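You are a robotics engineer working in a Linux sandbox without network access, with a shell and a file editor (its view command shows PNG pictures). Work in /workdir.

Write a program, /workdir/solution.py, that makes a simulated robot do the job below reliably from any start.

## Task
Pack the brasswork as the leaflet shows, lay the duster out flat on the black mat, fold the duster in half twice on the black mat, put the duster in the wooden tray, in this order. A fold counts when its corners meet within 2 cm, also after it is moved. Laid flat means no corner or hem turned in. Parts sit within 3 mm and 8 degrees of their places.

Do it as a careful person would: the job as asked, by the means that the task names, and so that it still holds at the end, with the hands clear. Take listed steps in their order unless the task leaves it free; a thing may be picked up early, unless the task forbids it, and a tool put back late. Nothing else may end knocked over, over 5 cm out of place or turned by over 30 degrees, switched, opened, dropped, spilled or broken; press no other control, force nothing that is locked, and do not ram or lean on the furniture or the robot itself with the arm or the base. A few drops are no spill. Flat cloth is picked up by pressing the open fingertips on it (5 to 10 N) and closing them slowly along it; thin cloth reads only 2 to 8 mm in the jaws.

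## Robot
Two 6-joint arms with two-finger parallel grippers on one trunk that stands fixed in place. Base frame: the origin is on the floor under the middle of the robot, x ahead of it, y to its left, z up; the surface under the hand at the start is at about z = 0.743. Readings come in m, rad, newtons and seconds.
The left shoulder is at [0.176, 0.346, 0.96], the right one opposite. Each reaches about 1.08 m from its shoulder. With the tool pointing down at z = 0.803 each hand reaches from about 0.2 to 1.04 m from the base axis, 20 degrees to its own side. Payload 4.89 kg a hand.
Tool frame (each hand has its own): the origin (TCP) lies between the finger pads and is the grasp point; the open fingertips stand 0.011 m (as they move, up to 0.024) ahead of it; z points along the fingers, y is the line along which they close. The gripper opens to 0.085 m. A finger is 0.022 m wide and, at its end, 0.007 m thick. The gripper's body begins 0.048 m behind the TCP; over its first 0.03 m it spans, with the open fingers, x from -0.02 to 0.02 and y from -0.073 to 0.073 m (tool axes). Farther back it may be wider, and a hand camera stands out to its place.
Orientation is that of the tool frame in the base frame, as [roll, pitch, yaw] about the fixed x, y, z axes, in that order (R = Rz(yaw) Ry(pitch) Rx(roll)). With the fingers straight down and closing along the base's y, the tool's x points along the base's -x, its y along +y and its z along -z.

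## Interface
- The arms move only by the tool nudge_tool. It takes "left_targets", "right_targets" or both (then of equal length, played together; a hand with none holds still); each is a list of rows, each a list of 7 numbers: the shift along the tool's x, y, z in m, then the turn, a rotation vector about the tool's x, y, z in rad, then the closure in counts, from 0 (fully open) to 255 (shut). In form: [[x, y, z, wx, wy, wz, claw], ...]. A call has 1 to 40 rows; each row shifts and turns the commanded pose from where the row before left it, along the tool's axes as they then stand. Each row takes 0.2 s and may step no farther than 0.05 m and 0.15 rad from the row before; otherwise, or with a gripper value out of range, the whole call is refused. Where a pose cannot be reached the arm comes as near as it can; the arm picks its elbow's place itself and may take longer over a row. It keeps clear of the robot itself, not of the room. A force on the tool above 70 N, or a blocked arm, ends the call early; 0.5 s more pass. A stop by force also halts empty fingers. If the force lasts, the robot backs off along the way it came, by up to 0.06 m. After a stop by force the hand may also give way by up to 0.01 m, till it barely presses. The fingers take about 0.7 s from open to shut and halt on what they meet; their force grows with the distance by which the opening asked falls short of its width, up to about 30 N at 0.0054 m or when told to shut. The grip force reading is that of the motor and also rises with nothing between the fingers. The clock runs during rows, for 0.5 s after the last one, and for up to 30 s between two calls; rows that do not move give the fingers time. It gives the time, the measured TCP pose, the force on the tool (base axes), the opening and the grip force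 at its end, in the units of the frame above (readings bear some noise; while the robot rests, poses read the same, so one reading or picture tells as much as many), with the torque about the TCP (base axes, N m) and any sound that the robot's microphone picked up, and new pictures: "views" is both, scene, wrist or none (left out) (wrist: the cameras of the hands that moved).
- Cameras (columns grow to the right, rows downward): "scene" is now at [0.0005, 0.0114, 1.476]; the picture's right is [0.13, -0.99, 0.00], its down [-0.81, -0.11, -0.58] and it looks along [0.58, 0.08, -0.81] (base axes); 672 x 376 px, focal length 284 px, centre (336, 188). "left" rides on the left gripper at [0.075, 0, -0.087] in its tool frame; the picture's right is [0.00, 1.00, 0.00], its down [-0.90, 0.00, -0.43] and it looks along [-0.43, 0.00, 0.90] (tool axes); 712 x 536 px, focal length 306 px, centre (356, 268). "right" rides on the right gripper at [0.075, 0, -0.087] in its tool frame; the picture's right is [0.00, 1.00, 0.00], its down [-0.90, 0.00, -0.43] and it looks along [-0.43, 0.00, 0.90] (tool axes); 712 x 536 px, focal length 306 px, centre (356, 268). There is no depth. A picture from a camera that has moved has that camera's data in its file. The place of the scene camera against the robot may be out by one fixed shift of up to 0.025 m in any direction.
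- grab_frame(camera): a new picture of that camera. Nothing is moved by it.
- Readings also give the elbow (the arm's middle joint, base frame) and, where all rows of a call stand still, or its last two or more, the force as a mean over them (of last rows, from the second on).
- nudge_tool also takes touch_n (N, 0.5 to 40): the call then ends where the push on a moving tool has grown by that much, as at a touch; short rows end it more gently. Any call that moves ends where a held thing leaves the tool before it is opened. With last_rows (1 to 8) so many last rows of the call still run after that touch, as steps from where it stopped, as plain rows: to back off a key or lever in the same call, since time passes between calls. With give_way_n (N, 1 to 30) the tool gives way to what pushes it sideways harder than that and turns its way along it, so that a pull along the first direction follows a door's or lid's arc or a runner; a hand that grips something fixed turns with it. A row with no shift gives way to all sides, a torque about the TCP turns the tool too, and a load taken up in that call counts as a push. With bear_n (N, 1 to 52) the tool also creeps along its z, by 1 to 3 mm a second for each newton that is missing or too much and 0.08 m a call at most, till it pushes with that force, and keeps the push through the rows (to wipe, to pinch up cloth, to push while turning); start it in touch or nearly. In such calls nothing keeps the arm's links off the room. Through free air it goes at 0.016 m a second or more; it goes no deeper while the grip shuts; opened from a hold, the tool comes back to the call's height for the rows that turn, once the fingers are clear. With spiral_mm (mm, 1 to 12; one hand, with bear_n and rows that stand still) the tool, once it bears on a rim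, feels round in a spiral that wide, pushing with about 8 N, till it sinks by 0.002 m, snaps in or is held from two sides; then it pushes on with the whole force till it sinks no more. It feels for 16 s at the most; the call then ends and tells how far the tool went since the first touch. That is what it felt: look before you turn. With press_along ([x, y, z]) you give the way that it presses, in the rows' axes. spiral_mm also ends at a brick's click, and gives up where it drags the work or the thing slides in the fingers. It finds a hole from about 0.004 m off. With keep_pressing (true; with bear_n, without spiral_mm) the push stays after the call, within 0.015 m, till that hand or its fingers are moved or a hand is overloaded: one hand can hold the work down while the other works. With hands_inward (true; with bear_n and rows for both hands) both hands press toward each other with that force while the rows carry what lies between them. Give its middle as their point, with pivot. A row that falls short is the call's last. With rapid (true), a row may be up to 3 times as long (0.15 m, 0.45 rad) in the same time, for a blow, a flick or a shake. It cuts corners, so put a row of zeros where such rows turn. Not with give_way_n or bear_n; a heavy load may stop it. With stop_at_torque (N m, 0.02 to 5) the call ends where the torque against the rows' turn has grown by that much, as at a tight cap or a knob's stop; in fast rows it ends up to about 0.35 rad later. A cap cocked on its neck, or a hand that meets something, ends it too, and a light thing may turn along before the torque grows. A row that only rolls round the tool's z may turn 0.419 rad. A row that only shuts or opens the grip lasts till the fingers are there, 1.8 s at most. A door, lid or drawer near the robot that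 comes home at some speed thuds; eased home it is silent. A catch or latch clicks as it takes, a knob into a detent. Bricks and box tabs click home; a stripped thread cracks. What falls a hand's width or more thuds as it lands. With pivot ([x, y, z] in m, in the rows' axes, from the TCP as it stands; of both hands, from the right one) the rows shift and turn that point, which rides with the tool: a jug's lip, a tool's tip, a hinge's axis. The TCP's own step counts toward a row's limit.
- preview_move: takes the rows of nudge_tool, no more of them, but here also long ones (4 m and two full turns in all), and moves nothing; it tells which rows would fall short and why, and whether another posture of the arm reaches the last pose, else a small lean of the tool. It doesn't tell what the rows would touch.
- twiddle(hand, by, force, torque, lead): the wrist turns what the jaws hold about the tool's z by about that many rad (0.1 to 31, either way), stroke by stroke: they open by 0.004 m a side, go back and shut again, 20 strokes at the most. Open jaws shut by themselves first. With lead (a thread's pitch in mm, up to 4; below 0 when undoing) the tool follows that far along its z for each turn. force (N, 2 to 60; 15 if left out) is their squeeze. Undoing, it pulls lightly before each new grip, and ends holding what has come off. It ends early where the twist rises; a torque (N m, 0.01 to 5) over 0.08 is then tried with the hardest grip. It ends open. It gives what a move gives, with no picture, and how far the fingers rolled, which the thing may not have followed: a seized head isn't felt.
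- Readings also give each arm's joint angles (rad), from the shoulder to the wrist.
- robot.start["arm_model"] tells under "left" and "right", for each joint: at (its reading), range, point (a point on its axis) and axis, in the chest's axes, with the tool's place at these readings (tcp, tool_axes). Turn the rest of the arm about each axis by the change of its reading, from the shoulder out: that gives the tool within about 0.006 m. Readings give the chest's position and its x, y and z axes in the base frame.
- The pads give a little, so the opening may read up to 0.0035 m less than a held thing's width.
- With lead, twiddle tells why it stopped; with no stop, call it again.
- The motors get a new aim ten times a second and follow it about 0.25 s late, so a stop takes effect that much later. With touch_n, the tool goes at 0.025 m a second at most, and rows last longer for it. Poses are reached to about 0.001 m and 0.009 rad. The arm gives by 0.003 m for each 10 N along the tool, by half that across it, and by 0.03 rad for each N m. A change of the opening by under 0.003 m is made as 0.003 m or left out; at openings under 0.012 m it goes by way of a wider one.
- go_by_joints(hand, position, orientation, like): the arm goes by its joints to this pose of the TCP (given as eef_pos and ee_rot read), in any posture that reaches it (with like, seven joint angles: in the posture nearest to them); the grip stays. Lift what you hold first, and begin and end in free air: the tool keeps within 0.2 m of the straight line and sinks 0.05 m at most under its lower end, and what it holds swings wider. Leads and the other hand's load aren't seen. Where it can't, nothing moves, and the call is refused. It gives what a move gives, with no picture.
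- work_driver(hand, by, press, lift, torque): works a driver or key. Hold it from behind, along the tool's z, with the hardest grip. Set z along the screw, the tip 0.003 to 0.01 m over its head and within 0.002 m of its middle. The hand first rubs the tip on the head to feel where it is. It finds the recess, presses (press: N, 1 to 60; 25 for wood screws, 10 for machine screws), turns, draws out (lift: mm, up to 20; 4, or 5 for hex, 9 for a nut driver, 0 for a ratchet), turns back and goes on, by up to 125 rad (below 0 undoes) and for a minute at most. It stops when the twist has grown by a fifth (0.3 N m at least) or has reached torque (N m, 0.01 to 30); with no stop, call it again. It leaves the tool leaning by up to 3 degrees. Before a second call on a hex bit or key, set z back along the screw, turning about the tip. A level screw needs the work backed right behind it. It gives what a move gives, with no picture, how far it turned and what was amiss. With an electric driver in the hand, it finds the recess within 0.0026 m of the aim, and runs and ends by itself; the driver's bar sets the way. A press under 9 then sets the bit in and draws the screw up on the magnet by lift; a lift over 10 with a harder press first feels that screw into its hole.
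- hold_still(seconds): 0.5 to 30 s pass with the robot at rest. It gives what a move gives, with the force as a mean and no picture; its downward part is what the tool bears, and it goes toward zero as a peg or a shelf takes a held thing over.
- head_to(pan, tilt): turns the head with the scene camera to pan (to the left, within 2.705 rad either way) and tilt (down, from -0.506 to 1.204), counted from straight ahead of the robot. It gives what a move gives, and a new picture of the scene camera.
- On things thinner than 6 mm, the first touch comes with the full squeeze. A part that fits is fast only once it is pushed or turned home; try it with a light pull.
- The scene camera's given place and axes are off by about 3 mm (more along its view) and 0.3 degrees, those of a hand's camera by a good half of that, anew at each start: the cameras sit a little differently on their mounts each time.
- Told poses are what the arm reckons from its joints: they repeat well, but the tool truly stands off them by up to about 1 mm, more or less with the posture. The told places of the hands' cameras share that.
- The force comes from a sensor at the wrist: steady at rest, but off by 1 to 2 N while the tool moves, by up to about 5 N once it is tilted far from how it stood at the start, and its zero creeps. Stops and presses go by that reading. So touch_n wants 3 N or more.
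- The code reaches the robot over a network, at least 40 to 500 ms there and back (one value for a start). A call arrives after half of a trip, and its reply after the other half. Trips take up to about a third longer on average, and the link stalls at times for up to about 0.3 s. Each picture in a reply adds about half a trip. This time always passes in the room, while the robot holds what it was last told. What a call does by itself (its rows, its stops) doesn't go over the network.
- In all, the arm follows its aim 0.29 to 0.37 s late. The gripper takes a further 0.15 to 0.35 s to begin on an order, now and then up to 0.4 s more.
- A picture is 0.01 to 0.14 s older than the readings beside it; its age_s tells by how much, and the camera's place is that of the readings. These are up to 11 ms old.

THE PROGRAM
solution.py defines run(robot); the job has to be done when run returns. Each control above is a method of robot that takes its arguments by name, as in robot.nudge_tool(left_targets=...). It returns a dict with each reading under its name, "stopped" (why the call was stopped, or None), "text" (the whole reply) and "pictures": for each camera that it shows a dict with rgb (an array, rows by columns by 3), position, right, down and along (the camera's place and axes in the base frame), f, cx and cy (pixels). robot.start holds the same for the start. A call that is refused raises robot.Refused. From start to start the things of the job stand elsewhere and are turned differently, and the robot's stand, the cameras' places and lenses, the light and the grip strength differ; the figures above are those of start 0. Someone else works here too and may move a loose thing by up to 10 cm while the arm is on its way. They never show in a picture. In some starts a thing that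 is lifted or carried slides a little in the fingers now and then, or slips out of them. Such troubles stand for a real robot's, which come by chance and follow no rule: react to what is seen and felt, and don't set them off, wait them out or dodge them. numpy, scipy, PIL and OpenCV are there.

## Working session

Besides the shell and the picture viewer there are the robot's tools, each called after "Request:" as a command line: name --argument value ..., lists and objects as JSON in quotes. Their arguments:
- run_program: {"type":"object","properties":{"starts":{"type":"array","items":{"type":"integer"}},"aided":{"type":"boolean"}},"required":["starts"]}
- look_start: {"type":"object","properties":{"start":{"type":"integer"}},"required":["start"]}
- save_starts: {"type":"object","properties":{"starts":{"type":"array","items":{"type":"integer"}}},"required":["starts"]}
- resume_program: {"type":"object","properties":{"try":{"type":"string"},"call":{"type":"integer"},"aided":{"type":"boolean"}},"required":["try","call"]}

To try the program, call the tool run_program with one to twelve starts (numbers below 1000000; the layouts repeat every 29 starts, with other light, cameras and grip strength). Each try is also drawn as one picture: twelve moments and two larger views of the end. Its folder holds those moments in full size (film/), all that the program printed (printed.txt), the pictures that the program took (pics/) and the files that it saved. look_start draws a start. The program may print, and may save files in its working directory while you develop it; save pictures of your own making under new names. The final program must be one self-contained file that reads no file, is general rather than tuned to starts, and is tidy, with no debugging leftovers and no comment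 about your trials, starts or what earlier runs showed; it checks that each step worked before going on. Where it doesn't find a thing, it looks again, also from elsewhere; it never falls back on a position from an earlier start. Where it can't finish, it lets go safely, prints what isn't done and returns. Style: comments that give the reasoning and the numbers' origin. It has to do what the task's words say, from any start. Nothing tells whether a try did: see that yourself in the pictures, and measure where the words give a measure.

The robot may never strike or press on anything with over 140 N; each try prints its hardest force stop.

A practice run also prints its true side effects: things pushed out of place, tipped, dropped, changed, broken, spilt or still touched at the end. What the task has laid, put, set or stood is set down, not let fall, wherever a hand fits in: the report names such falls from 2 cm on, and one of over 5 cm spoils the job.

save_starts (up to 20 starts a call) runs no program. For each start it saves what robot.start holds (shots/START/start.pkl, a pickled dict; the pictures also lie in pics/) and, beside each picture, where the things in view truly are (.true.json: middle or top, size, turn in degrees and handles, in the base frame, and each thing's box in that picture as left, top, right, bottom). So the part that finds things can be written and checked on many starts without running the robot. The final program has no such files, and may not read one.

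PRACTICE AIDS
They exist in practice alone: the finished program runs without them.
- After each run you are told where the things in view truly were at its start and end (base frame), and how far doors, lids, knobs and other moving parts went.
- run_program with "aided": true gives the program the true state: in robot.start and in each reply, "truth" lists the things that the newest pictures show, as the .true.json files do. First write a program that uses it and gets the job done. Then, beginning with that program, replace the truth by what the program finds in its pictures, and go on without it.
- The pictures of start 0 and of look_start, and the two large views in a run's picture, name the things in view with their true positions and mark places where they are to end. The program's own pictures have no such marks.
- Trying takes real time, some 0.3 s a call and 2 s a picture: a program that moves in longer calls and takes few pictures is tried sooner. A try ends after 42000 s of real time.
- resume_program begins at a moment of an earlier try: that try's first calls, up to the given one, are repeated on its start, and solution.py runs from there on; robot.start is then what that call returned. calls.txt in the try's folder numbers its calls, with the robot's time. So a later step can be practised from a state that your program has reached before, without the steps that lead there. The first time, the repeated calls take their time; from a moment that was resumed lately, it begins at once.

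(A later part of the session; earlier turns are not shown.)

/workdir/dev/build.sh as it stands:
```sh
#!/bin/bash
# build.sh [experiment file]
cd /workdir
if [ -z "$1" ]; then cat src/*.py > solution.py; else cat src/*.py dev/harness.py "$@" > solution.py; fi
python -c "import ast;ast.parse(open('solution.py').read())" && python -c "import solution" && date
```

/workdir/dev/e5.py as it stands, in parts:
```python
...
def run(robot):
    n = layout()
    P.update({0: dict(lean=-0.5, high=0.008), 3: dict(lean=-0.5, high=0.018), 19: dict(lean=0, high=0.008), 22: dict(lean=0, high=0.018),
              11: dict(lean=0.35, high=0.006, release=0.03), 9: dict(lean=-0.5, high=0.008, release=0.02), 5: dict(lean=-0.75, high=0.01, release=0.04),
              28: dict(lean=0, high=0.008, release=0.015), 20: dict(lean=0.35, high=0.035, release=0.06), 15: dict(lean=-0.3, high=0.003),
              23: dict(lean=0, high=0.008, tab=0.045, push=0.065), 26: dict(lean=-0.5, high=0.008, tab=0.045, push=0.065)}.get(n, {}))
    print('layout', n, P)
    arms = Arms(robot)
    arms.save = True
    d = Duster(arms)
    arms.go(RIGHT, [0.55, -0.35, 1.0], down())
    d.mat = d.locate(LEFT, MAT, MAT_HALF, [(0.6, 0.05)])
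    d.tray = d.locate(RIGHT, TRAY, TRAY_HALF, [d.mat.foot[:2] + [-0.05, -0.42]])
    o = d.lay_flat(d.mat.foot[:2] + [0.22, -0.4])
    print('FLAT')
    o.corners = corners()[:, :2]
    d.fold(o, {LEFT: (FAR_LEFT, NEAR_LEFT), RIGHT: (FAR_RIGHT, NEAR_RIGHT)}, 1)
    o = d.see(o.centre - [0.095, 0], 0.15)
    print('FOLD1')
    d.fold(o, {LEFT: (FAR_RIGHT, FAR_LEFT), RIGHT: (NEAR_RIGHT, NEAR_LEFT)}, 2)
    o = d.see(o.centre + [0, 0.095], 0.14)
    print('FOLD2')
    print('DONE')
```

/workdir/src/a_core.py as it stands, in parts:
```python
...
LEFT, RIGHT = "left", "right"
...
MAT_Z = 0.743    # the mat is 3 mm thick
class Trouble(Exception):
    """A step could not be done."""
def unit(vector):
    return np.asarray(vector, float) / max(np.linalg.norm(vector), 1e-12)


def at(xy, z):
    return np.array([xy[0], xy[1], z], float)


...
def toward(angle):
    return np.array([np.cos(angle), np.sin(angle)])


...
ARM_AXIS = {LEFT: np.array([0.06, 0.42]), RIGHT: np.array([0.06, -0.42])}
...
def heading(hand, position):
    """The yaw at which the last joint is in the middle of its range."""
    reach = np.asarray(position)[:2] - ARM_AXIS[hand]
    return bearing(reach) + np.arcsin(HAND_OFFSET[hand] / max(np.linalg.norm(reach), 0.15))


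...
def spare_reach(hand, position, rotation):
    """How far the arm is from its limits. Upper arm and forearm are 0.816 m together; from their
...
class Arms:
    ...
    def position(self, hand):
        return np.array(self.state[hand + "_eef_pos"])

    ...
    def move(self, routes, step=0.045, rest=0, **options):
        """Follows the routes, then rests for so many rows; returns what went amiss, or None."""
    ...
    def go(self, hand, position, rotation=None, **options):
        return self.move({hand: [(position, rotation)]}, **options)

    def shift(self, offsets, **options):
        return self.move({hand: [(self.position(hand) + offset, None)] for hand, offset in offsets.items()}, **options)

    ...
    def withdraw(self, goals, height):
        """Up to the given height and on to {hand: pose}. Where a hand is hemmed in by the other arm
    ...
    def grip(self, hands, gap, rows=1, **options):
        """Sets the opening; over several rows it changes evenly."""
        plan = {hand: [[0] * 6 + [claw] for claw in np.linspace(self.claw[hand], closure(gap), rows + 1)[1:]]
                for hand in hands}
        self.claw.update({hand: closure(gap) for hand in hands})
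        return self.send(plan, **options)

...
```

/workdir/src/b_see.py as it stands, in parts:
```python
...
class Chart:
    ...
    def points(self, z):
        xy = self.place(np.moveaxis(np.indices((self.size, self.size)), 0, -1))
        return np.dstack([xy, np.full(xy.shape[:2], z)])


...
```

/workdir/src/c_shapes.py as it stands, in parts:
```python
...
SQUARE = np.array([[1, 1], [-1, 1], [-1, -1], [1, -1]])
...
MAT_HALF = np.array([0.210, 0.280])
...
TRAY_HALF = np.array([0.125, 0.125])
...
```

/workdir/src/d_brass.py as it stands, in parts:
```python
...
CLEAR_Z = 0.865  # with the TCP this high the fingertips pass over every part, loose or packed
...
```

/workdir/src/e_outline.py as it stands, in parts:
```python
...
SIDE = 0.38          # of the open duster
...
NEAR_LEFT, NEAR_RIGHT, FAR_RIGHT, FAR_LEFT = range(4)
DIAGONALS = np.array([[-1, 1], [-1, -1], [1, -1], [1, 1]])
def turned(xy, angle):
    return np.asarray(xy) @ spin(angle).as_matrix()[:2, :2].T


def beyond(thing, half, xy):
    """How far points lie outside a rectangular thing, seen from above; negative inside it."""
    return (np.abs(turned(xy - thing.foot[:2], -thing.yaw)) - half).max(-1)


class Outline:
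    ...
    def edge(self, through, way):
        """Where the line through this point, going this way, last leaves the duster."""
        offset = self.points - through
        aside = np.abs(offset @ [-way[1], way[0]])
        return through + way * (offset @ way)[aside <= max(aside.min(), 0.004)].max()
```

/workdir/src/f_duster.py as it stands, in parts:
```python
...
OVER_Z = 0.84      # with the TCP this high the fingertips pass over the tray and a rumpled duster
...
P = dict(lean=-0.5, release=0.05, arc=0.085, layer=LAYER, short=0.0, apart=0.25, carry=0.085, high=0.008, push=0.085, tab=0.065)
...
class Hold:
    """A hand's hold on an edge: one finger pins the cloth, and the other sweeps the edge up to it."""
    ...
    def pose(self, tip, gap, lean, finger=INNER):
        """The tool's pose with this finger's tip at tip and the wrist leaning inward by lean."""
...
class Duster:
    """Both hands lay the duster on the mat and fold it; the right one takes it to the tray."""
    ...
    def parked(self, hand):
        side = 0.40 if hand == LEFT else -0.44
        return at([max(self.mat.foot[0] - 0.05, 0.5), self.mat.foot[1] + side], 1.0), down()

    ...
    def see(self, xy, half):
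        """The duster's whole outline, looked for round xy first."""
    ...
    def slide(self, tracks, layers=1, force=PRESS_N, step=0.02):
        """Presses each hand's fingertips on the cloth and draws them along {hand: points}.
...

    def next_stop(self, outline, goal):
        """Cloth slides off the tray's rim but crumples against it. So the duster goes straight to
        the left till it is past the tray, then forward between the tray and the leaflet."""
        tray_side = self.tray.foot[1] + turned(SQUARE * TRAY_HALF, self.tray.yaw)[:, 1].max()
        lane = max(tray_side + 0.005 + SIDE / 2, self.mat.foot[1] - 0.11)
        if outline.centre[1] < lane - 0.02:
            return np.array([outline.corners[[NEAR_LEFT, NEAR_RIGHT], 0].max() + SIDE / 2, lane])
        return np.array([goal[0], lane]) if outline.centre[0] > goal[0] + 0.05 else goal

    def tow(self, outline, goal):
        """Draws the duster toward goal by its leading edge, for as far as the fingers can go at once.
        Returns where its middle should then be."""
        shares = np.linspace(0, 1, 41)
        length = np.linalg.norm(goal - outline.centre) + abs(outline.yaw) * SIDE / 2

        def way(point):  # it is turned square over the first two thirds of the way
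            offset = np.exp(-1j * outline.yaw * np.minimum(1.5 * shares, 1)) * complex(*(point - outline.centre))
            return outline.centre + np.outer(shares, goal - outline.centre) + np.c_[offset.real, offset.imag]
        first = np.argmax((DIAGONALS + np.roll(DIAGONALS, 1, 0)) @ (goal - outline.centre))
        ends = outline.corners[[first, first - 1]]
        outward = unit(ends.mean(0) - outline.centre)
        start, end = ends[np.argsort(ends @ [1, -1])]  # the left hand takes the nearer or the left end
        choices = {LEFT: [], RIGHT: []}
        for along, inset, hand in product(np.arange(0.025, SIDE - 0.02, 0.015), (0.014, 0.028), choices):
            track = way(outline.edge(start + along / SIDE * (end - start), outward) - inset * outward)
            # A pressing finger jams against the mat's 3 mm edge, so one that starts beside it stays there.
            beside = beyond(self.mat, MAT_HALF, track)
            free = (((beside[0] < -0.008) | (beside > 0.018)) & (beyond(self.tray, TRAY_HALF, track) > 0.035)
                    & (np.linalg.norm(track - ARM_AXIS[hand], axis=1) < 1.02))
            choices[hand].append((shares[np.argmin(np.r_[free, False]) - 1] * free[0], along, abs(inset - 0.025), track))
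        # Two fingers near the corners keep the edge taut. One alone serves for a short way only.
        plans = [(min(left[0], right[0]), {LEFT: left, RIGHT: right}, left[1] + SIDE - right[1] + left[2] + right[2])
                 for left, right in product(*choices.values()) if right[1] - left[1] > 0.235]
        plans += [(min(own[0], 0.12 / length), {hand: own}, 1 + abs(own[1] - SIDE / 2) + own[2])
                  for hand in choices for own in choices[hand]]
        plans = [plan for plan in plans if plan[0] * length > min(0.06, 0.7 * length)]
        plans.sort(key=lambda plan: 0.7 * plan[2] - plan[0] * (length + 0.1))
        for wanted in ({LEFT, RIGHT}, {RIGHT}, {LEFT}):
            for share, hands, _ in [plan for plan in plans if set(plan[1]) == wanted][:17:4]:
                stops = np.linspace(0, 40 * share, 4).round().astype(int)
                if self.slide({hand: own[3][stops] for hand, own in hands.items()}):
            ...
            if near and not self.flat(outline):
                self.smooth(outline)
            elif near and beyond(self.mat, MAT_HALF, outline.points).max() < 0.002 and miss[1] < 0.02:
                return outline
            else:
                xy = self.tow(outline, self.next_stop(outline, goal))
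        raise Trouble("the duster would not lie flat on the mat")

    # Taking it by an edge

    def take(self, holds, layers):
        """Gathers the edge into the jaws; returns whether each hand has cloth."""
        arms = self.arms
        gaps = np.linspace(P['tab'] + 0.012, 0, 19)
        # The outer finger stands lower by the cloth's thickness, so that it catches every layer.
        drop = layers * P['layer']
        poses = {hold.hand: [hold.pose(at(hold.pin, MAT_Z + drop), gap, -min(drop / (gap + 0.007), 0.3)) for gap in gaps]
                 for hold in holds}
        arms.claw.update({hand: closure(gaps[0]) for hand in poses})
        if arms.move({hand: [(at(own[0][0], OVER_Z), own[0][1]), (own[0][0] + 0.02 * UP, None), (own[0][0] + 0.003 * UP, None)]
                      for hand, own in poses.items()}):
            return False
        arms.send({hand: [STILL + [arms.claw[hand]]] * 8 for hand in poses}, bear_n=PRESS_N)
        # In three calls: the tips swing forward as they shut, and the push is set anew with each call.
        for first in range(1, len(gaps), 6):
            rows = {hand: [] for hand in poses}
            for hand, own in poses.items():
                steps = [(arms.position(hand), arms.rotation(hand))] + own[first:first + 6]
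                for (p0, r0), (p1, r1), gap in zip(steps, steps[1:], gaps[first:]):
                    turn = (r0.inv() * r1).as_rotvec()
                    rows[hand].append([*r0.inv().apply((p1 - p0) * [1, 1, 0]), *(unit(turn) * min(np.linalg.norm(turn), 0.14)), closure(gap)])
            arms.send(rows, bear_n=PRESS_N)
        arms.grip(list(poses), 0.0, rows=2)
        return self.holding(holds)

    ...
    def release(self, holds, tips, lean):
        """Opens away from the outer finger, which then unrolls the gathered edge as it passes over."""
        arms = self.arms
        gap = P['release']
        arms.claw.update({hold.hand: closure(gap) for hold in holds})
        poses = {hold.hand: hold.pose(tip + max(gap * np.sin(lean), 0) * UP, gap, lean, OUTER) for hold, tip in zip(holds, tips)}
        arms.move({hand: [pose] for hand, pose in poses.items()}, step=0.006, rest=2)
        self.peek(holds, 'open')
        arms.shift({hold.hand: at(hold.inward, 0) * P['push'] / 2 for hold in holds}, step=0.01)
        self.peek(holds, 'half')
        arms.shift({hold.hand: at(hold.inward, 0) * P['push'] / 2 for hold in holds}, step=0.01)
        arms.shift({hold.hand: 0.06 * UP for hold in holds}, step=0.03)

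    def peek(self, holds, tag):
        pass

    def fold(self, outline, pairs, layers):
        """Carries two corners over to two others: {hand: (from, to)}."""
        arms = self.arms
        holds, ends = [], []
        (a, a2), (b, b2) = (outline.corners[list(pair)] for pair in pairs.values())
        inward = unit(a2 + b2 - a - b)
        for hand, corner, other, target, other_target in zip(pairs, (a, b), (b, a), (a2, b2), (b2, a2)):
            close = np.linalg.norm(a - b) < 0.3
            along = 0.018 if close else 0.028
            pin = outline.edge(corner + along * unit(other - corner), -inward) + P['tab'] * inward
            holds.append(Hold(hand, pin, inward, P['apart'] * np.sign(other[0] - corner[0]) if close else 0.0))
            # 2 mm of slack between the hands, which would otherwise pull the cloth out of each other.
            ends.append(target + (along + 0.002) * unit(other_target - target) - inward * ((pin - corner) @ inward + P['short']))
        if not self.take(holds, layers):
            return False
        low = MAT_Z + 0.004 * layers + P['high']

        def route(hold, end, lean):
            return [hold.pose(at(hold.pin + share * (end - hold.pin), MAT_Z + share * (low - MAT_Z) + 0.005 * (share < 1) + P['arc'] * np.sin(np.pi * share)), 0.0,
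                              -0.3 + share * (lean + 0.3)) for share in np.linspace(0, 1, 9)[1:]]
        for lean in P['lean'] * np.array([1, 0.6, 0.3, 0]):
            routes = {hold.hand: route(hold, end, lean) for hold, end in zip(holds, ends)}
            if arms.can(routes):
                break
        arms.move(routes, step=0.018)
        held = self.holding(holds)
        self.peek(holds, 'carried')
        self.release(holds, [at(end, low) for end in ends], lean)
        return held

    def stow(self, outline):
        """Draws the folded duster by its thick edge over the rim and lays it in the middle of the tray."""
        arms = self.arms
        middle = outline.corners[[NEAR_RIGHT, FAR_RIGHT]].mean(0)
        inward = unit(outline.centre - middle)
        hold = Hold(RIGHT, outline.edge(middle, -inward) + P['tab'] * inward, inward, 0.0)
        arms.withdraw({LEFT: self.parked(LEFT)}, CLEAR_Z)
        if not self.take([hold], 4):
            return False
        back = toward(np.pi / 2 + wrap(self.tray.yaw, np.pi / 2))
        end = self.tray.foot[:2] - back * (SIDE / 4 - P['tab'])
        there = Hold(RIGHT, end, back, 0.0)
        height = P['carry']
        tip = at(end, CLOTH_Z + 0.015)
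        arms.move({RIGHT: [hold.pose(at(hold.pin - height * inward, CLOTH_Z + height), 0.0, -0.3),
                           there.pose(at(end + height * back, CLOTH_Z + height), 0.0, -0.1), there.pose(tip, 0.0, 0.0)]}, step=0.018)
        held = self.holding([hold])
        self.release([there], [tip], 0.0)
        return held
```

```bash
cd /workdir; python - <<'E'
import re
p='src/f_duster.py'; s=open(p).read()
a=s.index('    def next_stop('); b=s.index('    # Taking it by an edge')
new='''    def next_stop(self, outline, goal):
        """Cloth slides off the tray's rim but crumples against it. So the duster goes straight to
        the left till it is past the tray, then forward between the tray and the leaflet."""
        tray_side = self.tray.foot[1] + turned(SQUARE * TRAY_HALF, self.tray.yaw)[:, 1].max()
        lane = max(tray_side + 0.005 + SIDE / 2, self.mat.foot[1] - 0.11)
        if outline.corners[NEAR_RIGHT, 1] < tray_side - 0.015:
            return np.array([outline.corners[[NEAR_LEFT, NEAR_RIGHT], 0].max() + SIDE / 2, lane])
        return np.array([goal[0], lane]) if outline.centre[0] > goal[0] + 0.05 else goal

    def tow(self, outline, goal):
        """Draws the duster toward goal by its leading edge, for as far as the fingers can go at once.
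        Returns where its middle should then be."""
        shares = np.linspace(0, 1, 41)
        length = np.linalg.norm(goal - outline.centre) + abs(outline.yaw) * SIDE / 2

        def way(point):  # it is turned square over the first two thirds of the way
            offset = np.exp(-1j * outline.yaw * np.minimum(1.5 * shares, 1)) * complex(*(point - outline.centre))
            return outline.centre + np.outer(shares, goal - outline.centre) + np.c_[offset.real, offset.imag]
        first = np.argmax((DIAGONALS + np.roll(DIAGONALS, 1, 0)) @ (goal - outline.centre))
        ends = np.array([first, (first - 1) % 4])
        ends = ends[np.argsort(outline.corners[ends] @ [1, -1])]  # the left hand takes the nearer or the left end
        start, end = outline.corners[ends]
        outward = unit(start + end - 2 * outline.centre)
        choices = {LEFT: [], RIGHT: []}
        for along, inset, hand in product(np.arange(0.025, SIDE - 0.02, 0.015), (0.014, 0.028), choices):
            track = way(outline.edge(start + along / SIDE * (end - start), outward) - inset * outward)
            # A pressing finger jams against the mat's 3 mm edge, so one that starts beside it stays there.
            beside = beyond(self.mat, MAT_HALF, track)
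            free = (((beside[0] < -0.008) | (beside > 0.018)) & (beyond(self.tray, TRAY_HALF, track) > 0.03)
                    & (np.linalg.norm(track - ARM_AXIS[hand], axis=1) < 1.02))
            share = shares[np.argmin(np.r_[free, False]) - 1] * free[0]
            # A leading corner that overhangs its finger by much catches on the mat and rolls under.
            if share * length > min(0.06, 0.7 * length) and (hand == RIGHT or along < 0.06):
                choices[hand].append((share, along, abs(inset - 0.025), track))
        if not choices[LEFT]:
            way_on = unit(goal - outline.centre) * min(length, 0.07 + max(beyond(self.mat, MAT_HALF, start), 0))
            self.lift_corner(outline, ends[0], way_on)
            return outline.centre + way_on / 2
        # Two fingers near the corners keep the edge taut. One alone serves for a short way only.
        plans = [(min(left[0], right[0]), {LEFT: left, RIGHT: right}, left[1] + SIDE - right[1] + left[2] + right[2])
                 for left, right in product(*choices.values()) if right[1] - left[1] > 0.235]
        plans += [(min(left[0], 0.09 / length), {LEFT: left}, left[1] + left[2]) for left in choices[LEFT]]
        plans.sort(key=lambda plan: 0.7 * plan[2] - plan[0] * (length + 0.1))
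        for count in (2, 1):
            for share, hands, _ in [plan for plan in plans if len(plan[1]) == count][:17:4]:
                stops = np.linspace(0, 40 * share, 4).round().astype(int)
                if self.slide({hand: own[3][stops] for hand, own in hands.items()}):
                    return way(outline.centre)[stops[-1]]
        raise Trouble("the duster lies where the hands can't draw it")

    def lift_corner(self, outline, index, shift):
        """Pinches the duster close to a corner, lifts it there, and lays it down again so much farther on.
        In the air the corner clears the tray and the mat's edge, and drops out if it was rolled under."""
        arms = self.arms
        corner = outline.corners[index]
        outward = unit(corner - outline.centre)
        hand = LEFT if index in (NEAR_LEFT, FAR_LEFT) else RIGHT
        across = toward(heading(hand, corner) + np.pi / 2)
        span = 0.045
        for middle in sorted((corner + offset for offset in product(np.arange(-0.15, 0.15, 0.006), repeat=2)),
                             key=lambda xy: np.linalg.norm(xy - corner)):
            fingers = middle + np.outer([1, -1], across) * span / 2
            beside = beyond(self.mat, MAT_HALF, fingers)
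            if (outline.depth(fingers).min() > 0.01 and beyond(self.tray, TRAY_HALF, fingers).min() > 0.03
                    and (beside.max() < -0.008 or beside.min() > 0.015)):
                break
        else:
            raise Trouble("the duster's corner lies where no hand can take it")
        arms.withdraw({own: self.parked(own) for own in (LEFT, RIGHT) if own != hand}, CLEAR_Z)
        height = 0.03 + np.linalg.norm(middle - corner) / 2
        # It comes down moving inward, which lays the drooping corner out flat.
        stops = [(0, height), (shift + 0.5 * height * outward, height), (shift, 0.006)]
        for pitch in np.arange(0, 0.7, 0.15):
            hold = Hold(hand, fingers[0], across, pitch)
            route = [hold.pose(at(hold.pin + offset, MAT_Z + up), 0.0, 0.0) for offset, up in stops]
            if all(spare_reach(hand, *pose) > 0.012 for pose in route + [hold.pose(at(hold.pin, MAT_Z), span, 0.0)]):
                break
        if self.take([hold], 0, span):
            arms.move({hand: route}, step=0.015)
        arms.grip([hand], span, rows=3)
        arms.go(hand, at(arms.position(hand), OVER_Z))

    @staticmethod
    def short_corner(outline):
        """The corner that is out of square with the other three, and the way to its proper place."""
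        corners, ideal = outline.corners, DIAGONALS * SIDE / 2
        places = []
        for k in range(4):
            rest = np.arange(4) != k
            a, b = ideal[rest] - ideal[rest].mean(0), corners[rest] - corners[rest].mean(0)
            angle = np.arctan2((a[:, 0] * b[:, 1] - a[:, 1] * b[:, 0]).sum(), (a * b).sum())
            place = corners[rest].mean(0) + turned(ideal[k] - ideal[rest].mean(0), angle)
            places.append((np.linalg.norm(turned(a, angle) - b), k, place - corners[k]))
        return min(places, key=lambda place: place[0])[1:]

    @staticmethod
    def flat(outline):
        """A hem or corner turned in, or a pleat, shortens a side and takes from the area."""
        sides = np.linalg.norm(outline.corners - np.roll(outline.corners, 1, 0), axis=1)
        return sides.min() > SIDE - 0.014 and outline.area > 0.965 * SIDE ** 2

    def lay_flat(self, xy):
        # To the right of the mat's middle, the duster and the hands keep away from the leaflet.
        goal = self.mat.foot[:2] + [-0.006, -0.04]
        repairs = 0
        for _ in range(14):
            outline = self.see(xy, 0.25)
            xy = outline.centre
            if beyond(self.mat, MAT_HALF, outline.points).max() > 0.003 or abs(goal - xy)[1] > 0.03:
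                xy = self.tow(outline, self.next_stop(outline, goal))
            elif self.flat(outline):
                return outline
            else:
                index, missing = self.short_corner(outline)
                if repairs % 2 == 0:
                    self.lift_corner(outline, index, np.zeros(2))
                else:
                    start = outline.corners[index] - 0.025 * unit(outline.corners[index] - xy)
                    self.slide({LEFT if index in (NEAR_LEFT, FAR_LEFT) else RIGHT: [start, start + missing]}, step=0.01)
                repairs += 1
        raise Trouble("the duster would not lie flat on the mat")

'''
s=s[:a]+new+s[b:]
s=s.replace('def take(self, holds, layers):','def take(self, holds, layers, span):').replace("gaps = np.linspace(P['tab'] + 0.012, 0, 19)","gaps = np.linspace(span, 0, 13)")
s=s.replace("# In three calls","# In two calls")
s=s.replace("if not self.take(holds, layers):","if not self.take(holds, layers, P['tab'] + 0.009):").replace("self.take([hold], 4)","self.take([hold], 4, P['tab'] + 0.009)")
s=s.replace("""        low = MAT_Z + 0.004 * layers + P['high']
""","""        self.peek(holds, 'taken')
        low = MAT_Z + 0.004 * layers + P['high']
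""")
s=s.replace("""        arms.shift({hold.hand: at(hold.inward, 0) * P['push'] / 2 for hold in holds}, step=0.01)
        self.peek(holds, 'half')
        arms.shift({hold.hand: at(hold.inward, 0) * P['push'] / 2 for hold in holds}, step=0.01)
""","""        if P['push']:
            arms.shift({hold.hand: at(hold.inward, 0) * P['push'] for hold in holds}, step=0.01)
""")
open(p,'w').write(s)
p='src/e_outline.py'; s=open(p).read()
s+='''
    def depth(self, points):
        """How far inside the outline these points lie."""
        contour = self.points.astype(np.float32)
        return np.array([cv2.pointPolygonTest(contour, (float(x), float(y)), True) for x, y in points])
'''
open(p,'w').write(s)
p='dev/e5.py'; s=open(p).read()
a=s.index('    P.update('); b=s.index("    print('layout'")
s=s[:a]+'''    P.update(dict(zip(('tab', 'lean', 'push'), {0: (0.025, 0, 0.05), 3: (0.033, 0, 0.05), 19: (0.042, 0, 0.05), 22: (0.025, 0.5, 0.03), 11: (0.033, 0.5, 0.03), 28: (0.042, 0.5, 0.03),
        26: (0.025, -0.4, 0.05), 15: (0.033, -0.4, 0.05), 5: (0.033, 0, 0), 8: (0.033, 0.8, 0.03), 23: (0.033, 0.3, 0), 20: (0.018, 0.3, 0.03)}[n])), release=0.025, high=0.006)
'''+s[b:]
open(p,'w').write(s)
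p='dev/cl.py'; s=open(p).read()
s+='''
_lc = Duster.lift_corner
def lc(self, o, i, sh):
    print('SLIDE lift', i, sh); _lc(self, o, i, sh); print('SLID ', self.arms.position(LEFT if i in (0, 3) else RIGHT))
Duster.lift_corner = lc
'''
open(p,'w').write(s)
E
dev/build.sh dev/cl.py dev/e5.py; for n in 0 23 5 26; do python dev/mock.py $n; grep -E "^SLIDE" /tmp/mock/log.txt | cut -c1-120; done
```

```text
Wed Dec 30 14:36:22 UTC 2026
DONE
t=115.6
SLIDE {'l': ([0.645, -0.145], [0.65, 0.149]), 'r': ([0.891, -0.215], [0.905, 0.149])} () {}
SLIDE {'l': ([0.655, 0.157], [0.365, 0.156]), 'r': ([0.655, -0.161], [0.365, -0.161])} () {}
SLIDE {'l': ([0.363, 0.152], [0.362, 0.222]), 'r': ([0.696, 0.152], [0.695, 0.222])} () {}
DONE
t=150.4
SLIDE lift 0 [0.0042 0.0699]
SLIDE {'l': ([0.721, -0.165], [0.72, 0.063]), 'r': ([0.963, -0.179], [0.962, 0.049])} () {}
SLIDE {'l': ([0.721, 0.049], [0.72, 0.139])} () {}
SLIDE {'l': ([0.725, 0.143], [0.517, 0.162]), 'r': ([0.725, -0.158], [0.517, -0.139])} () {}
SLIDE {'l': ([0.513, 0.159], [0.513, 0.222]), 'r': ([0.846, 0.159], [0.845, 0.222])} () {}
DONE
t=134.2
SLIDE lift 0 [0.002 0.07 ]
SLIDE {'l': ([0.663, -0.138], [0.662, 0.152]), 'r': ([0.905, -0.138], [0.904, 0.152])} () {}
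SLIDE {'l': ([0.666, 0.156], [0.466, 0.164]), 'r': ([0.666, -0.161], [0.466, -0.154])} () {}
SLIDE {'l': ([0.464, 0.16], [0.463, 0.222]), 'r': ([0.796, 0.16], [0.796, 0.222])} () {}
DONE
t=142.2
SLIDE lift 0 [0.0351 0.1476]
SLIDE {'l': ([0.572, -0.122], [0.571, 0.153]), 'r': ([0.905, -0.122], [0.904, 0.153])} () {}
SLIDE {'l': ([0.574, 0.157], [0.315, 0.164]), 'r': ([0.574, -0.16], [0.315, -0.154])} () {}
SLIDE {'l': ([0.313, 0.16], [0.312, 0.222]), 'r': ([0.646, 0.16], [0.645, 0.223])} () {}
```

Request:
run_program --starts '[0,3,5,8,11,15,19,20,22,23,26,28]' --aided true

```text
start 0: the program ran to its end; ended at 154 s after 71 calls; force stops 1, the hardest at 84 N; side effects: none; picture: runs/018_start0/film.png
truly, at the start (base frame, m): engine lamp middle [0.451, 0.706, 0.773], turned -23.0 degrees; safety valve middle [0.416, 0.572, 0.769], turned -5.0 degrees; engine lamp middle [0.548, 0.661, 0.773], turned 61.0 degrees; grease cup middle [0.426, 0.429, 0.758], turned -166.0 degrees; whistle middle [0.419, 0.487, 0.777], turned -14.0 degrees; grease cup middle [0.464, 0.628, 0.758], turned 4.0 degrees; duster middle [0.765, -0.352, 0.742], its own corners [[0.629, -0.112, 0.744], [0.537, -0.466, 0.755], [0.891, -0.583, 0.737], [0.992, -0.216, 0.741]], 100% lying open; black mat top [0.535, 0.1, 0.743], turned 90.0 degrees; brass tray top [0.456, -0.332, 0.745], turned -86.0 degrees; wooden tray middle [0.456, -0.332, 0.754], turned -86.0 degrees; carrying block middle [0.57, 0.495, 0.752], turned -90.0 degrees
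truly, at the end (base frame, m): duster middle [0.499, -0.2, 0.755], its own corners [[0.493, 0.067, 0.744], [0.365, -0.159, 0.744], [0.48, -0.437, 0.746], [0.69, -0.254, 0.741]], 58% lying open; black mat top [0.535, 0.1, 0.743], turned 90.0 degrees; brass tray top [0.456, -0.332, 0.745], turned -86.0 degrees; carrying block middle [0.57, 0.495, 0.752], turned -90.0 degrees; wooden tray middle [0.456, -0.332, 0.754], turned -86.0 degrees; leaflet middle [0.862, 0.519, 0.873], turned -81.0 degrees

start 3: the program ran to its end; ended at 123 s after 76 calls; force stops 1, the hardest at 87 N; side effects: none; picture: runs/018_start3/film.png
truly, at the start (base frame, m): engine lamp middle [0.457, 0.478, 0.773], turned 55.0 degrees; safety valve middle [0.526, 0.327, 0.769], turned -65.0 degrees; engine lamp middle [0.563, 0.391, 0.773], turned -72.0 degrees; grease cup middle [0.466, 0.363, 0.758], turned 162.0 degrees; whistle middle [0.647, 0.521, 0.777], turned 7.0 degrees; grease cup middle [0.553, 0.446, 0.758], turned 82.0 degrees; duster middle [0.901, -0.423, 0.741], its own corners [[0.705, -0.227, 0.744], [0.709, -0.61, 0.741], [1.088, -0.612, 0.741], [1.084, -0.23, 0.741]], 100% lying open; black mat top [0.635, 0.0, 0.743], turned 90.0 degrees; brass tray top [0.559, -0.461, 0.745], turned -85.0 degrees; carrying block middle [0.67, 0.395, 0.752], turned -90.0 degrees; leaflet middle [0.975, 0.382, 0.873], turned -90.0 degrees; wooden tray middle [0.559, -0.461, 0.754], turned -85.0 degrees
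truly, at the end (base frame, m): safety valve middle [0.526, 0.327, 0.769], turned -65.0 degrees; engine lamp middle [0.563, 0.391, 0.773], turned -72.0 degrees; duster middle [0.538, 0.048, 0.749], its own corners [[0.443, 0.147, 0.744], [0.57, -0.039, 0.767], [0.445, 0.158, 0.756], [0.448, 0.14, 0.746]], 27% lying open; black mat top [0.635, 0.0, 0.743], turned 90.0 degrees; brass tray top [0.559, -0.461, 0.745], turned -85.0 degrees; wooden tray middle [0.559, -0.461, 0.754], turned -85.0 degrees; carrying block middle [0.67, 0.395, 0.752], turned -90.0 degrees

start 5: the program ran to its end; ended at 91 s after 44 calls; force stops 0; side effects: none; picture: runs/018_start5/film.png
truly, at the start (base frame, m): engine lamp middle [0.476, 0.605, 0.773], turned 166.0 degrees; safety valve middle [0.485, 0.67, 0.769], turned 98.0 degrees; engine lamp middle [0.546, 0.454, 0.773], turned -94.0 degrees; grease cup middle [0.519, 0.519, 0.758], turned 114.0 degrees; whistle middle [0.541, 0.563, 0.777], turned 88.0 degrees; grease cup middle [0.465, 0.459, 0.758], turned 141.0 degrees; duster middle [0.833, -0.337, 0.745], its own corners [[0.63, -0.171, 0.744], [0.649, -0.521, 0.741], [1.027, -0.516, 0.741], [1.006, -0.137, 0.741]], 100% lying open; black mat top [0.635, 0.1, 0.743], turned 90.0 degrees; brass tray top [0.57, -0.32, 0.745], turned -90.0 degrees; wooden tray middle [0.57, -0.32, 0.754], turned -90.0 degrees
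truly, at the end (base frame, m): duster middle [0.877, -0.032, 0.744], its own corners [[0.727, 0.157, 0.744], [0.7, -0.222, 0.743], [1.077, -0.197, 0.741], [1.025, 0.18, 0.741]], 93% lying open; black mat top [0.635, 0.1, 0.743], turned 90.0 degrees; brass tray top [0.57, -0.32, 0.745], turned -90.0 degrees; wooden tray middle [0.57, -0.32, 0.754], turned -90.0 degrees
CRASH the duster lies where the hands can't draw it

start 8: the program ran to its end; ended at 149 s after 76 calls; force stops 0; side effects: none; picture: runs/018_start8/film.png
truly, at the start (base frame, m): engine lamp middle [0.455, 0.423, 0.773], turned -64.0 degrees; safety valve middle [0.499, 0.328, 0.769], turned -82.0 degrees; engine lamp middle [0.405, 0.34, 0.773], turned -138.0 degrees; grease cup middle [0.519, 0.42, 0.758], turned 128.0 degrees; whistle middle [0.528, 0.519, 0.777], turned -14.0 degrees; grease cup middle [0.466, 0.493, 0.758], turned 47.0 degrees; duster middle [0.831, -0.41, 0.742], its own corners [[0.607, -0.258, 0.752], [0.673, -0.625, 0.741], [1.045, -0.565, 0.741], [0.978, -0.189, 0.741]], 100% lying open; black mat top [0.585, 0.0, 0.743], turned 90.0 degrees; brass tray top [0.507, -0.431, 0.745], turned -92.0 degrees; carrying block middle [0.62, 0.395, 0.752], turned -90.0 degrees; wooden tray middle [0.507, -0.431, 0.754], turned -92.0 degrees; leaflet middle [0.923, 0.334, 0.873], turned -91.0 degrees
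truly, at the end (base frame, m): safety valve middle [0.499, 0.328, 0.769], turned -82.0 degrees; engine lamp middle [0.405, 0.34, 0.773], turned -138.0 degrees; duster middle [0.484, 0.047, 0.75], its own corners [[0.391, 0.141, 0.744], [0.399, 0.119, 0.766], [0.395, 0.132, 0.762], [0.398, 0.137, 0.748]], 26% lying open; black mat top [0.585, 0.0, 0.743], turned 90.0 degrees; brass tray top [0.507, -0.431, 0.745], turned -92.0 degrees; wooden tray middle [0.507, -0.431, 0.754], turned -92.0 degrees; carrying block middle [0.62, 0.395, 0.752], turned -90.0 degrees

start 11: the program ran to its end; ended at 140 s after 87 calls; force stops 0; side effects: none; picture: runs/018_start11/film.png
truly, at the start (base frame, m): engine lamp middle [0.53, 0.639, 0.773], turned 37.0 degrees; safety valve middle [0.438, 0.368, 0.769], turned 167.0 degrees; engine lamp middle [0.613, 0.576, 0.773], turned 6.0 degrees; grease cup middle [0.551, 0.468, 0.758], turned 115.0 degrees; whistle middle [0.535, 0.359, 0.777], turned -116.0 degrees; grease cup middle [0.447, 0.5, 0.758], turned -77.0 degrees; duster middle [0.864, -0.415, 0.742], its own corners [[0.739, -0.169, 0.744], [0.632, -0.525, 0.767], [0.979, -0.643, 0.716], [1.097, -0.29, 0.741]], 100% lying open; black mat top [0.635, 0.05, 0.743], turned 90.0 degrees; brass tray top [0.56, -0.388, 0.745], turned -91.0 degrees; carrying block middle [0.67, 0.445, 0.752], turned -90.0 degrees; wooden tray middle [0.56, -0.388, 0.754], turned -91.0 degrees; leaflet middle [0.958, 0.415, 0.873], turned -90.0 degrees
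truly, at the end (base frame, m): safety valve middle [0.438, 0.368, 0.769], turned 167.0 degrees; whistle middle [0.535, 0.359, 0.777], turned -116.0 degrees; duster middle [0.538, 0.09, 0.749], its own corners [[0.444, 0.191, 0.744], [0.56, 0.027, 0.759], [0.442, 0.18, 0.762], [0.448, 0.181, 0.747]], 27% lying open; black mat top [0.635, 0.05, 0.743], turned 90.0 degrees; brass tray top [0.56, -0.388, 0.745], turned -91.0 degrees; wooden tray middle [0.56, -0.388, 0.754], turned -91.0 degrees; carrying block middle [0.67, 0.445, 0.752], turned -90.0 degrees

start 15: the program ran to its end; ended at 203 s after 118 calls; force stops 0; side effects: none; picture: runs/018_start15/film.png
truly, at the start (base frame, m): engine lamp middle [0.482, 0.479, 0.773], turned 91.0 degrees; safety valve middle [0.475, 0.422, 0.769], turned -103.0 degrees; engine lamp middle [0.45, 0.649, 0.773], turned -25.0 degrees; grease cup middle [0.415, 0.421, 0.758], turned -158.0 degrees; whistle middle [0.572, 0.619, 0.777], turned -104.0 degrees; grease cup middle [0.493, 0.537, 0.758], turned -82.0 degrees; duster middle [0.813, -0.326, 0.743], its own corners [[0.579, -0.204, 0.748], [0.675, -0.554, 0.741], [1.041, -0.461, 0.741], [0.94, -0.093, 0.741]], 100% lying open; black mat top [0.585, 0.1, 0.743], turned 90.0 degrees; brass tray top [0.508, -0.343, 0.745], turned -93.0 degrees; carrying block middle [0.62, 0.495, 0.752], turned -90.0 degrees; wooden tray middle [0.508, -0.343, 0.754], turned -93.0 degrees; leaflet middle [0.942, 0.432, 0.873], turned -88.0 degrees
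truly, at the end (base frame, m): engine lamp middle [0.482, 0.479, 0.773], turned 91.0 degrees; safety valve middle [0.475, 0.422, 0.769], turned -103.0 degrees; grease cup middle [0.415, 0.421, 0.758], turned -158.0 degrees; duster middle [0.489, 0.166, 0.749], its own corners [[0.396, 0.242, 0.744], [0.536, 0.108, 0.762], [0.387, 0.274, 0.756], [0.387, 0.239, 0.744]], 29% lying open; black mat top [0.585, 0.1, 0.743], turned 90.0 degrees; brass tray top [0.508, -0.343, 0.745], turned -93.0 degrees; wooden tray middle [0.508, -0.343, 0.754], turned -93.0 degrees; carrying block middle [0.62, 0.495, 0.752], turned -90.0 degrees

start 19: the program ran to its end; ended at 132 s after 80 calls; force stops 0; side effects: none; picture: runs/018_start19/film.png
truly, at the start (base frame, m): engine lamp middle [0.57, 0.479, 0.773], turned 173.0 degrees; safety valve middle [0.466, 0.405, 0.769], turned 52.0 degrees; engine lamp middle [0.53, 0.607, 0.773], turned 13.0 degrees; grease cup middle [0.419, 0.478, 0.758], turned 29.0 degrees; whistle middle [0.56, 0.428, 0.777], turned -68.0 degrees; grease cup middle [0.557, 0.536, 0.758], turned -103.0 degrees; duster middle [0.9, -0.372, 0.741], its own corners [[0.676, -0.209, 0.744], [0.74, -0.586, 0.741], [1.114, -0.53, 0.741], [1.05, -0.153, 0.741]], 100% lying open; black mat top [0.635, 0.05, 0.743], turned 90.0 degrees; brass tray top [0.56, -0.416, 0.745], turned -93.0 degrees; carrying block middle [0.67, 0.445, 0.752], turned -90.0 degrees; leaflet middle [0.938, 0.403, 0.873], turned -75.0 degrees; wooden tray middle [0.56, -0.416, 0.754], turned -93.0 degrees
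truly, at the end (base frame, m): safety valve middle [0.466, 0.405, 0.769], turned 52.0 degrees; whistle middle [0.56, 0.428, 0.777], turned -68.0 degrees; duster middle [0.539, -0.264, 0.756], its own corners [[0.397, -0.045, 0.743], [0.475, -0.25, 0.741], [0.572, -0.504, 0.749], [0.436, -0.216, 0.754]], 34% lying open; black mat top [0.635, 0.05, 0.743], turned 90.0 degrees; brass tray top [0.56, -0.416, 0.745], turned -93.0 degrees; carrying block middle [0.67, 0.445, 0.752], turned -90.0 degrees; wooden tray middle [0.56, -0.416, 0.754], turned -93.0 degrees; leaflet middle [0.938, 0.403, 0.873], turned -75.0 degrees

start 20: the program ran to its end; ended at 129 s after 72 calls; force stops 1, the hardest at 90 N; side effects: none; picture: runs/018_start20/film.png
truly, at the start (base frame, m): engine lamp middle [0.502, 0.42, 0.773], turned -6.0 degrees; safety valve middle [0.564, 0.425, 0.769], turned 55.0 degrees; engine lamp middle [0.579, 0.587, 0.773], turned 145.0 degrees; grease cup middle [0.446, 0.41, 0.758], turned 60.0 degrees; whistle middle [0.561, 0.368, 0.777], turned -162.0 degrees; grease cup middle [0.478, 0.497, 0.758], turned -121.0 degrees; duster middle [0.851, -0.42, 0.744], its own corners [[0.643, -0.254, 0.762], [0.68, -0.621, 0.74], [1.057, -0.587, 0.741], [1.01, -0.208, 0.741]], 100% lying open; black mat top [0.635, 0.05, 0.743], turned 90.0 degrees; brass tray top [0.57, -0.37, 0.745], turned -90.0 degrees; carrying block middle [0.67, 0.445, 0.752], turned -90.0 degrees; wooden tray middle [0.57, -0.37, 0.754], turned -90.0 degrees; leaflet middle [0.961, 0.447, 0.873], turned -81.0 degrees
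truly, at the end (base frame, m): engine lamp middle [0.502, 0.42, 0.773], turned -6.0 degrees; safety valve middle [0.564, 0.425, 0.769], turned 55.0 degrees; grease cup middle [0.446, 0.41, 0.758], turned 60.0 degrees; whistle middle [0.561, 0.368, 0.777], turned -162.0 degrees; duster middle [0.641, 0.002, 0.745], its own corners [[0.448, 0.197, 0.744], [0.453, -0.183, 0.744], [0.826, -0.179, 0.744], [0.798, 0.195, 0.746]], 99% lying open; black mat top [0.635, 0.05, 0.743], turned 90.0 degrees; brass tray top [0.57, -0.37, 0.745], turned -90.0 degrees; wooden tray middle [0.57, -0.37, 0.754], turned -90.0 degrees

start 22: the program ran to its end; ended at 144 s after 67 calls; force stops 0; side effects: none; picture: runs/018_start22/film.png
truly, at the start (base frame, m): engine lamp middle [0.412, 0.612, 0.773], turned 100.0 degrees; safety valve middle [0.49, 0.472, 0.769], turned 46.0 degrees; engine lamp middle [0.602, 0.68, 0.773], turned 6.0 degrees; grease cup middle [0.504, 0.402, 0.758], turned 92.0 degrees; whistle middle [0.432, 0.46, 0.777], turned 139.0 degrees; grease cup middle [0.519, 0.641, 0.758], turned 133.0 degrees; duster middle [0.853, -0.321, 0.741], its own corners [[0.652, -0.131, 0.744], [0.666, -0.513, 0.741], [1.044, -0.505, 0.741], [1.031, -0.123, 0.741]], 100% lying open; black mat top [0.585, 0.1, 0.743], turned 90.0 degrees; brass tray top [0.508, -0.35, 0.745], turned -88.0 degrees; wooden tray middle [0.508, -0.35, 0.754], turned -88.0 degrees
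truly, at the end (base frame, m): grease cup middle [0.504, 0.402, 0.758], turned 92.0 degrees; duster middle [0.556, -0.202, 0.755], its own corners [[0.547, 0.069, 0.744], [0.424, -0.168, 0.744], [0.555, -0.447, 0.746], [0.731, -0.258, 0.741]], 56% lying open; black mat top [0.585, 0.1, 0.743], turned 90.0 degrees; brass tray top [0.508, -0.35, 0.745], turned -88.0 degrees; carrying block middle [0.62, 0.495, 0.752], turned -90.0 degrees; wooden tray middle [0.508, -0.35, 0.754], turned -88.0 degrees; leaflet middle [0.922, 0.523, 0.873], turned -92.0 degrees

start 23: the program ran to its end; ended at 221 s after 127 calls; force stops 0; side effects: none; picture: runs/018_start23/film.png
truly, at the start (base frame, m): engine lamp middle [0.514, 0.622, 0.773], turned -114.0 degrees; safety valve middle [0.609, 0.436, 0.769], turned 35.0 degrees; engine lamp middle [0.609, 0.559, 0.773], turned 37.0 degrees; grease cup middle [0.507, 0.494, 0.758], turned 44.0 degrees; whistle middle [0.523, 0.431, 0.777], turned 124.0 degrees; grease cup middle [0.68, 0.632, 0.758], turned 111.0 degrees; duster middle [0.888, -0.383, 0.744], its own corners [[0.718, -0.172, 0.766], [0.679, -0.54, 0.741], [1.054, -0.584, 0.727], [1.087, -0.208, 0.741]], 100% lying open; black mat top [0.685, 0.1, 0.743], turned 90.0 degrees; brass tray top [0.62, -0.32, 0.745], turned -90.0 degrees; wooden tray middle [0.62, -0.32, 0.754], turned -90.0 degrees; carrying block middle [0.72, 0.495, 0.752], turned -90.0 degrees
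truly, at the end (base frame, m): safety valve middle [0.609, 0.436, 0.769], turned 35.0 degrees; whistle middle [0.523, 0.431, 0.777], turned 124.0 degrees; duster middle [0.587, 0.132, 0.75], its own corners [[0.497, 0.239, 0.744], [0.601, 0.037, 0.764], [0.498, 0.234, 0.761], [0.497, 0.233, 0.751]], 26% lying open; black mat top [0.685, 0.1, 0.743], turned 90.0 degrees; brass tray top [0.62, -0.32, 0.745], turned -90.0 degrees; wooden tray middle [0.62, -0.32, 0.754], turned -90.0 degrees; carrying block middle [0.72, 0.495, 0.752], turned -90.0 degrees

start 26: the program ran to its end; ended at 298 s after 163 calls; force stops 2, the hardest at 86 N; side effects: none; picture: runs/018_start26/film.png
truly, at the start (base frame, m): engine lamp middle [0.348, 0.651, 0.773], turned 162.0 degrees; safety valve middle [0.332, 0.441, 0.769], turned -143.0 degrees; engine lamp middle [0.34, 0.513, 0.773], turned 178.0 degrees; grease cup middle [0.526, 0.661, 0.758], turned 102.0 degrees; whistle middle [0.32, 0.578, 0.777], turned 64.0 degrees; grease cup middle [0.401, 0.485, 0.758], turned -1.0 degrees; duster middle [0.722, -0.365, 0.742], its own corners [[0.481, -0.262, 0.746], [0.615, -0.583, 0.703], [0.965, -0.47, 0.741], [0.818, -0.118, 0.741]], 100% lying open; black mat top [0.485, 0.1, 0.743], turned 90.0 degrees; brass tray top [0.42, -0.32, 0.745], turned -90.0 degrees; carrying block middle [0.52, 0.495, 0.752], turned -90.0 degrees; leaflet middle [0.791, 0.487, 0.873], turned -76.0 degrees; wooden tray middle [0.42, -0.32, 0.754], turned -90.0 degrees
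truly, at the end (base frame, m): safety valve middle [0.332, 0.441, 0.769], turned -143.0 degrees; engine lamp middle [0.34, 0.513, 0.773], turned 178.0 degrees; grease cup middle [0.526, 0.661, 0.758], turned 102.0 degrees; grease cup middle [0.401, 0.485, 0.758], turned -1.0 degrees; duster middle [0.48, 0.029, 0.746], its own corners [[0.278, 0.211, 0.744], [0.319, -0.14, 0.744], [0.663, -0.144, 0.744], [0.651, 0.222, 0.76]], 94% lying open; black mat top [0.485, 0.1, 0.743], turned 90.0 degrees; brass tray top [0.42, -0.32, 0.745], turned -90.0 degrees; leaflet middle [0.791, 0.487, 0.873], turned -76.0 degrees; carrying block middle [0.52, 0.495, 0.752], turned -90.0 degrees
CRASH the duster would not lie flat on the mat

start 28: the program ran to its end; ended at 161 s after 87 calls; force stops 0; side effects: none; picture: runs/018_start28/film.png
truly, at the start (base frame, m): engine lamp middle [0.383, 0.481, 0.773], turned 29.0 degrees; safety valve middle [0.509, 0.411, 0.769], turned -151.0 degrees; engine lamp middle [0.46, 0.559, 0.773], turned 92.0 degrees; grease cup middle [0.421, 0.352, 0.758], turned -20.0 degrees; whistle middle [0.523, 0.509, 0.777], turned -10.0 degrees; grease cup middle [0.446, 0.423, 0.758], turned -33.0 degrees; duster middle [0.82, -0.419, 0.742], its own corners [[0.708, -0.167, 0.744], [0.583, -0.516, 0.769], [0.923, -0.641, 0.702], [1.059, -0.307, 0.741]], 100% lying open; black mat top [0.585, 0.05, 0.743], turned 90.0 degrees; brass tray top [0.519, -0.387, 0.745], turned -92.0 degrees; carrying block middle [0.62, 0.445, 0.752], turned -90.0 degrees; wooden tray middle [0.519, -0.387, 0.754], turned -92.0 degrees; leaflet middle [0.924, 0.412, 0.873], turned -87.0 degrees
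truly, at the end (base frame, m): safety valve middle [0.509, 0.411, 0.769], turned -151.0 degrees; grease cup middle [0.421, 0.352, 0.758], turned -20.0 degrees; duster middle [0.489, 0.1, 0.749], its own corners [[0.393, 0.192, 0.744], [0.391, 0.167, 0.76], [0.416, 0.189, 0.746], [0.4, 0.183, 0.749]], 26% lying open; black mat top [0.585, 0.05, 0.743], turned 90.0 degrees; brass tray top [0.519, -0.387, 0.745], turned -92.0 degrees; wooden tray middle [0.519, -0.387, 0.754], turned -92.0 degrees; carrying block middle [0.62, 0.445, 0.752], turned -90.0 degrees
```

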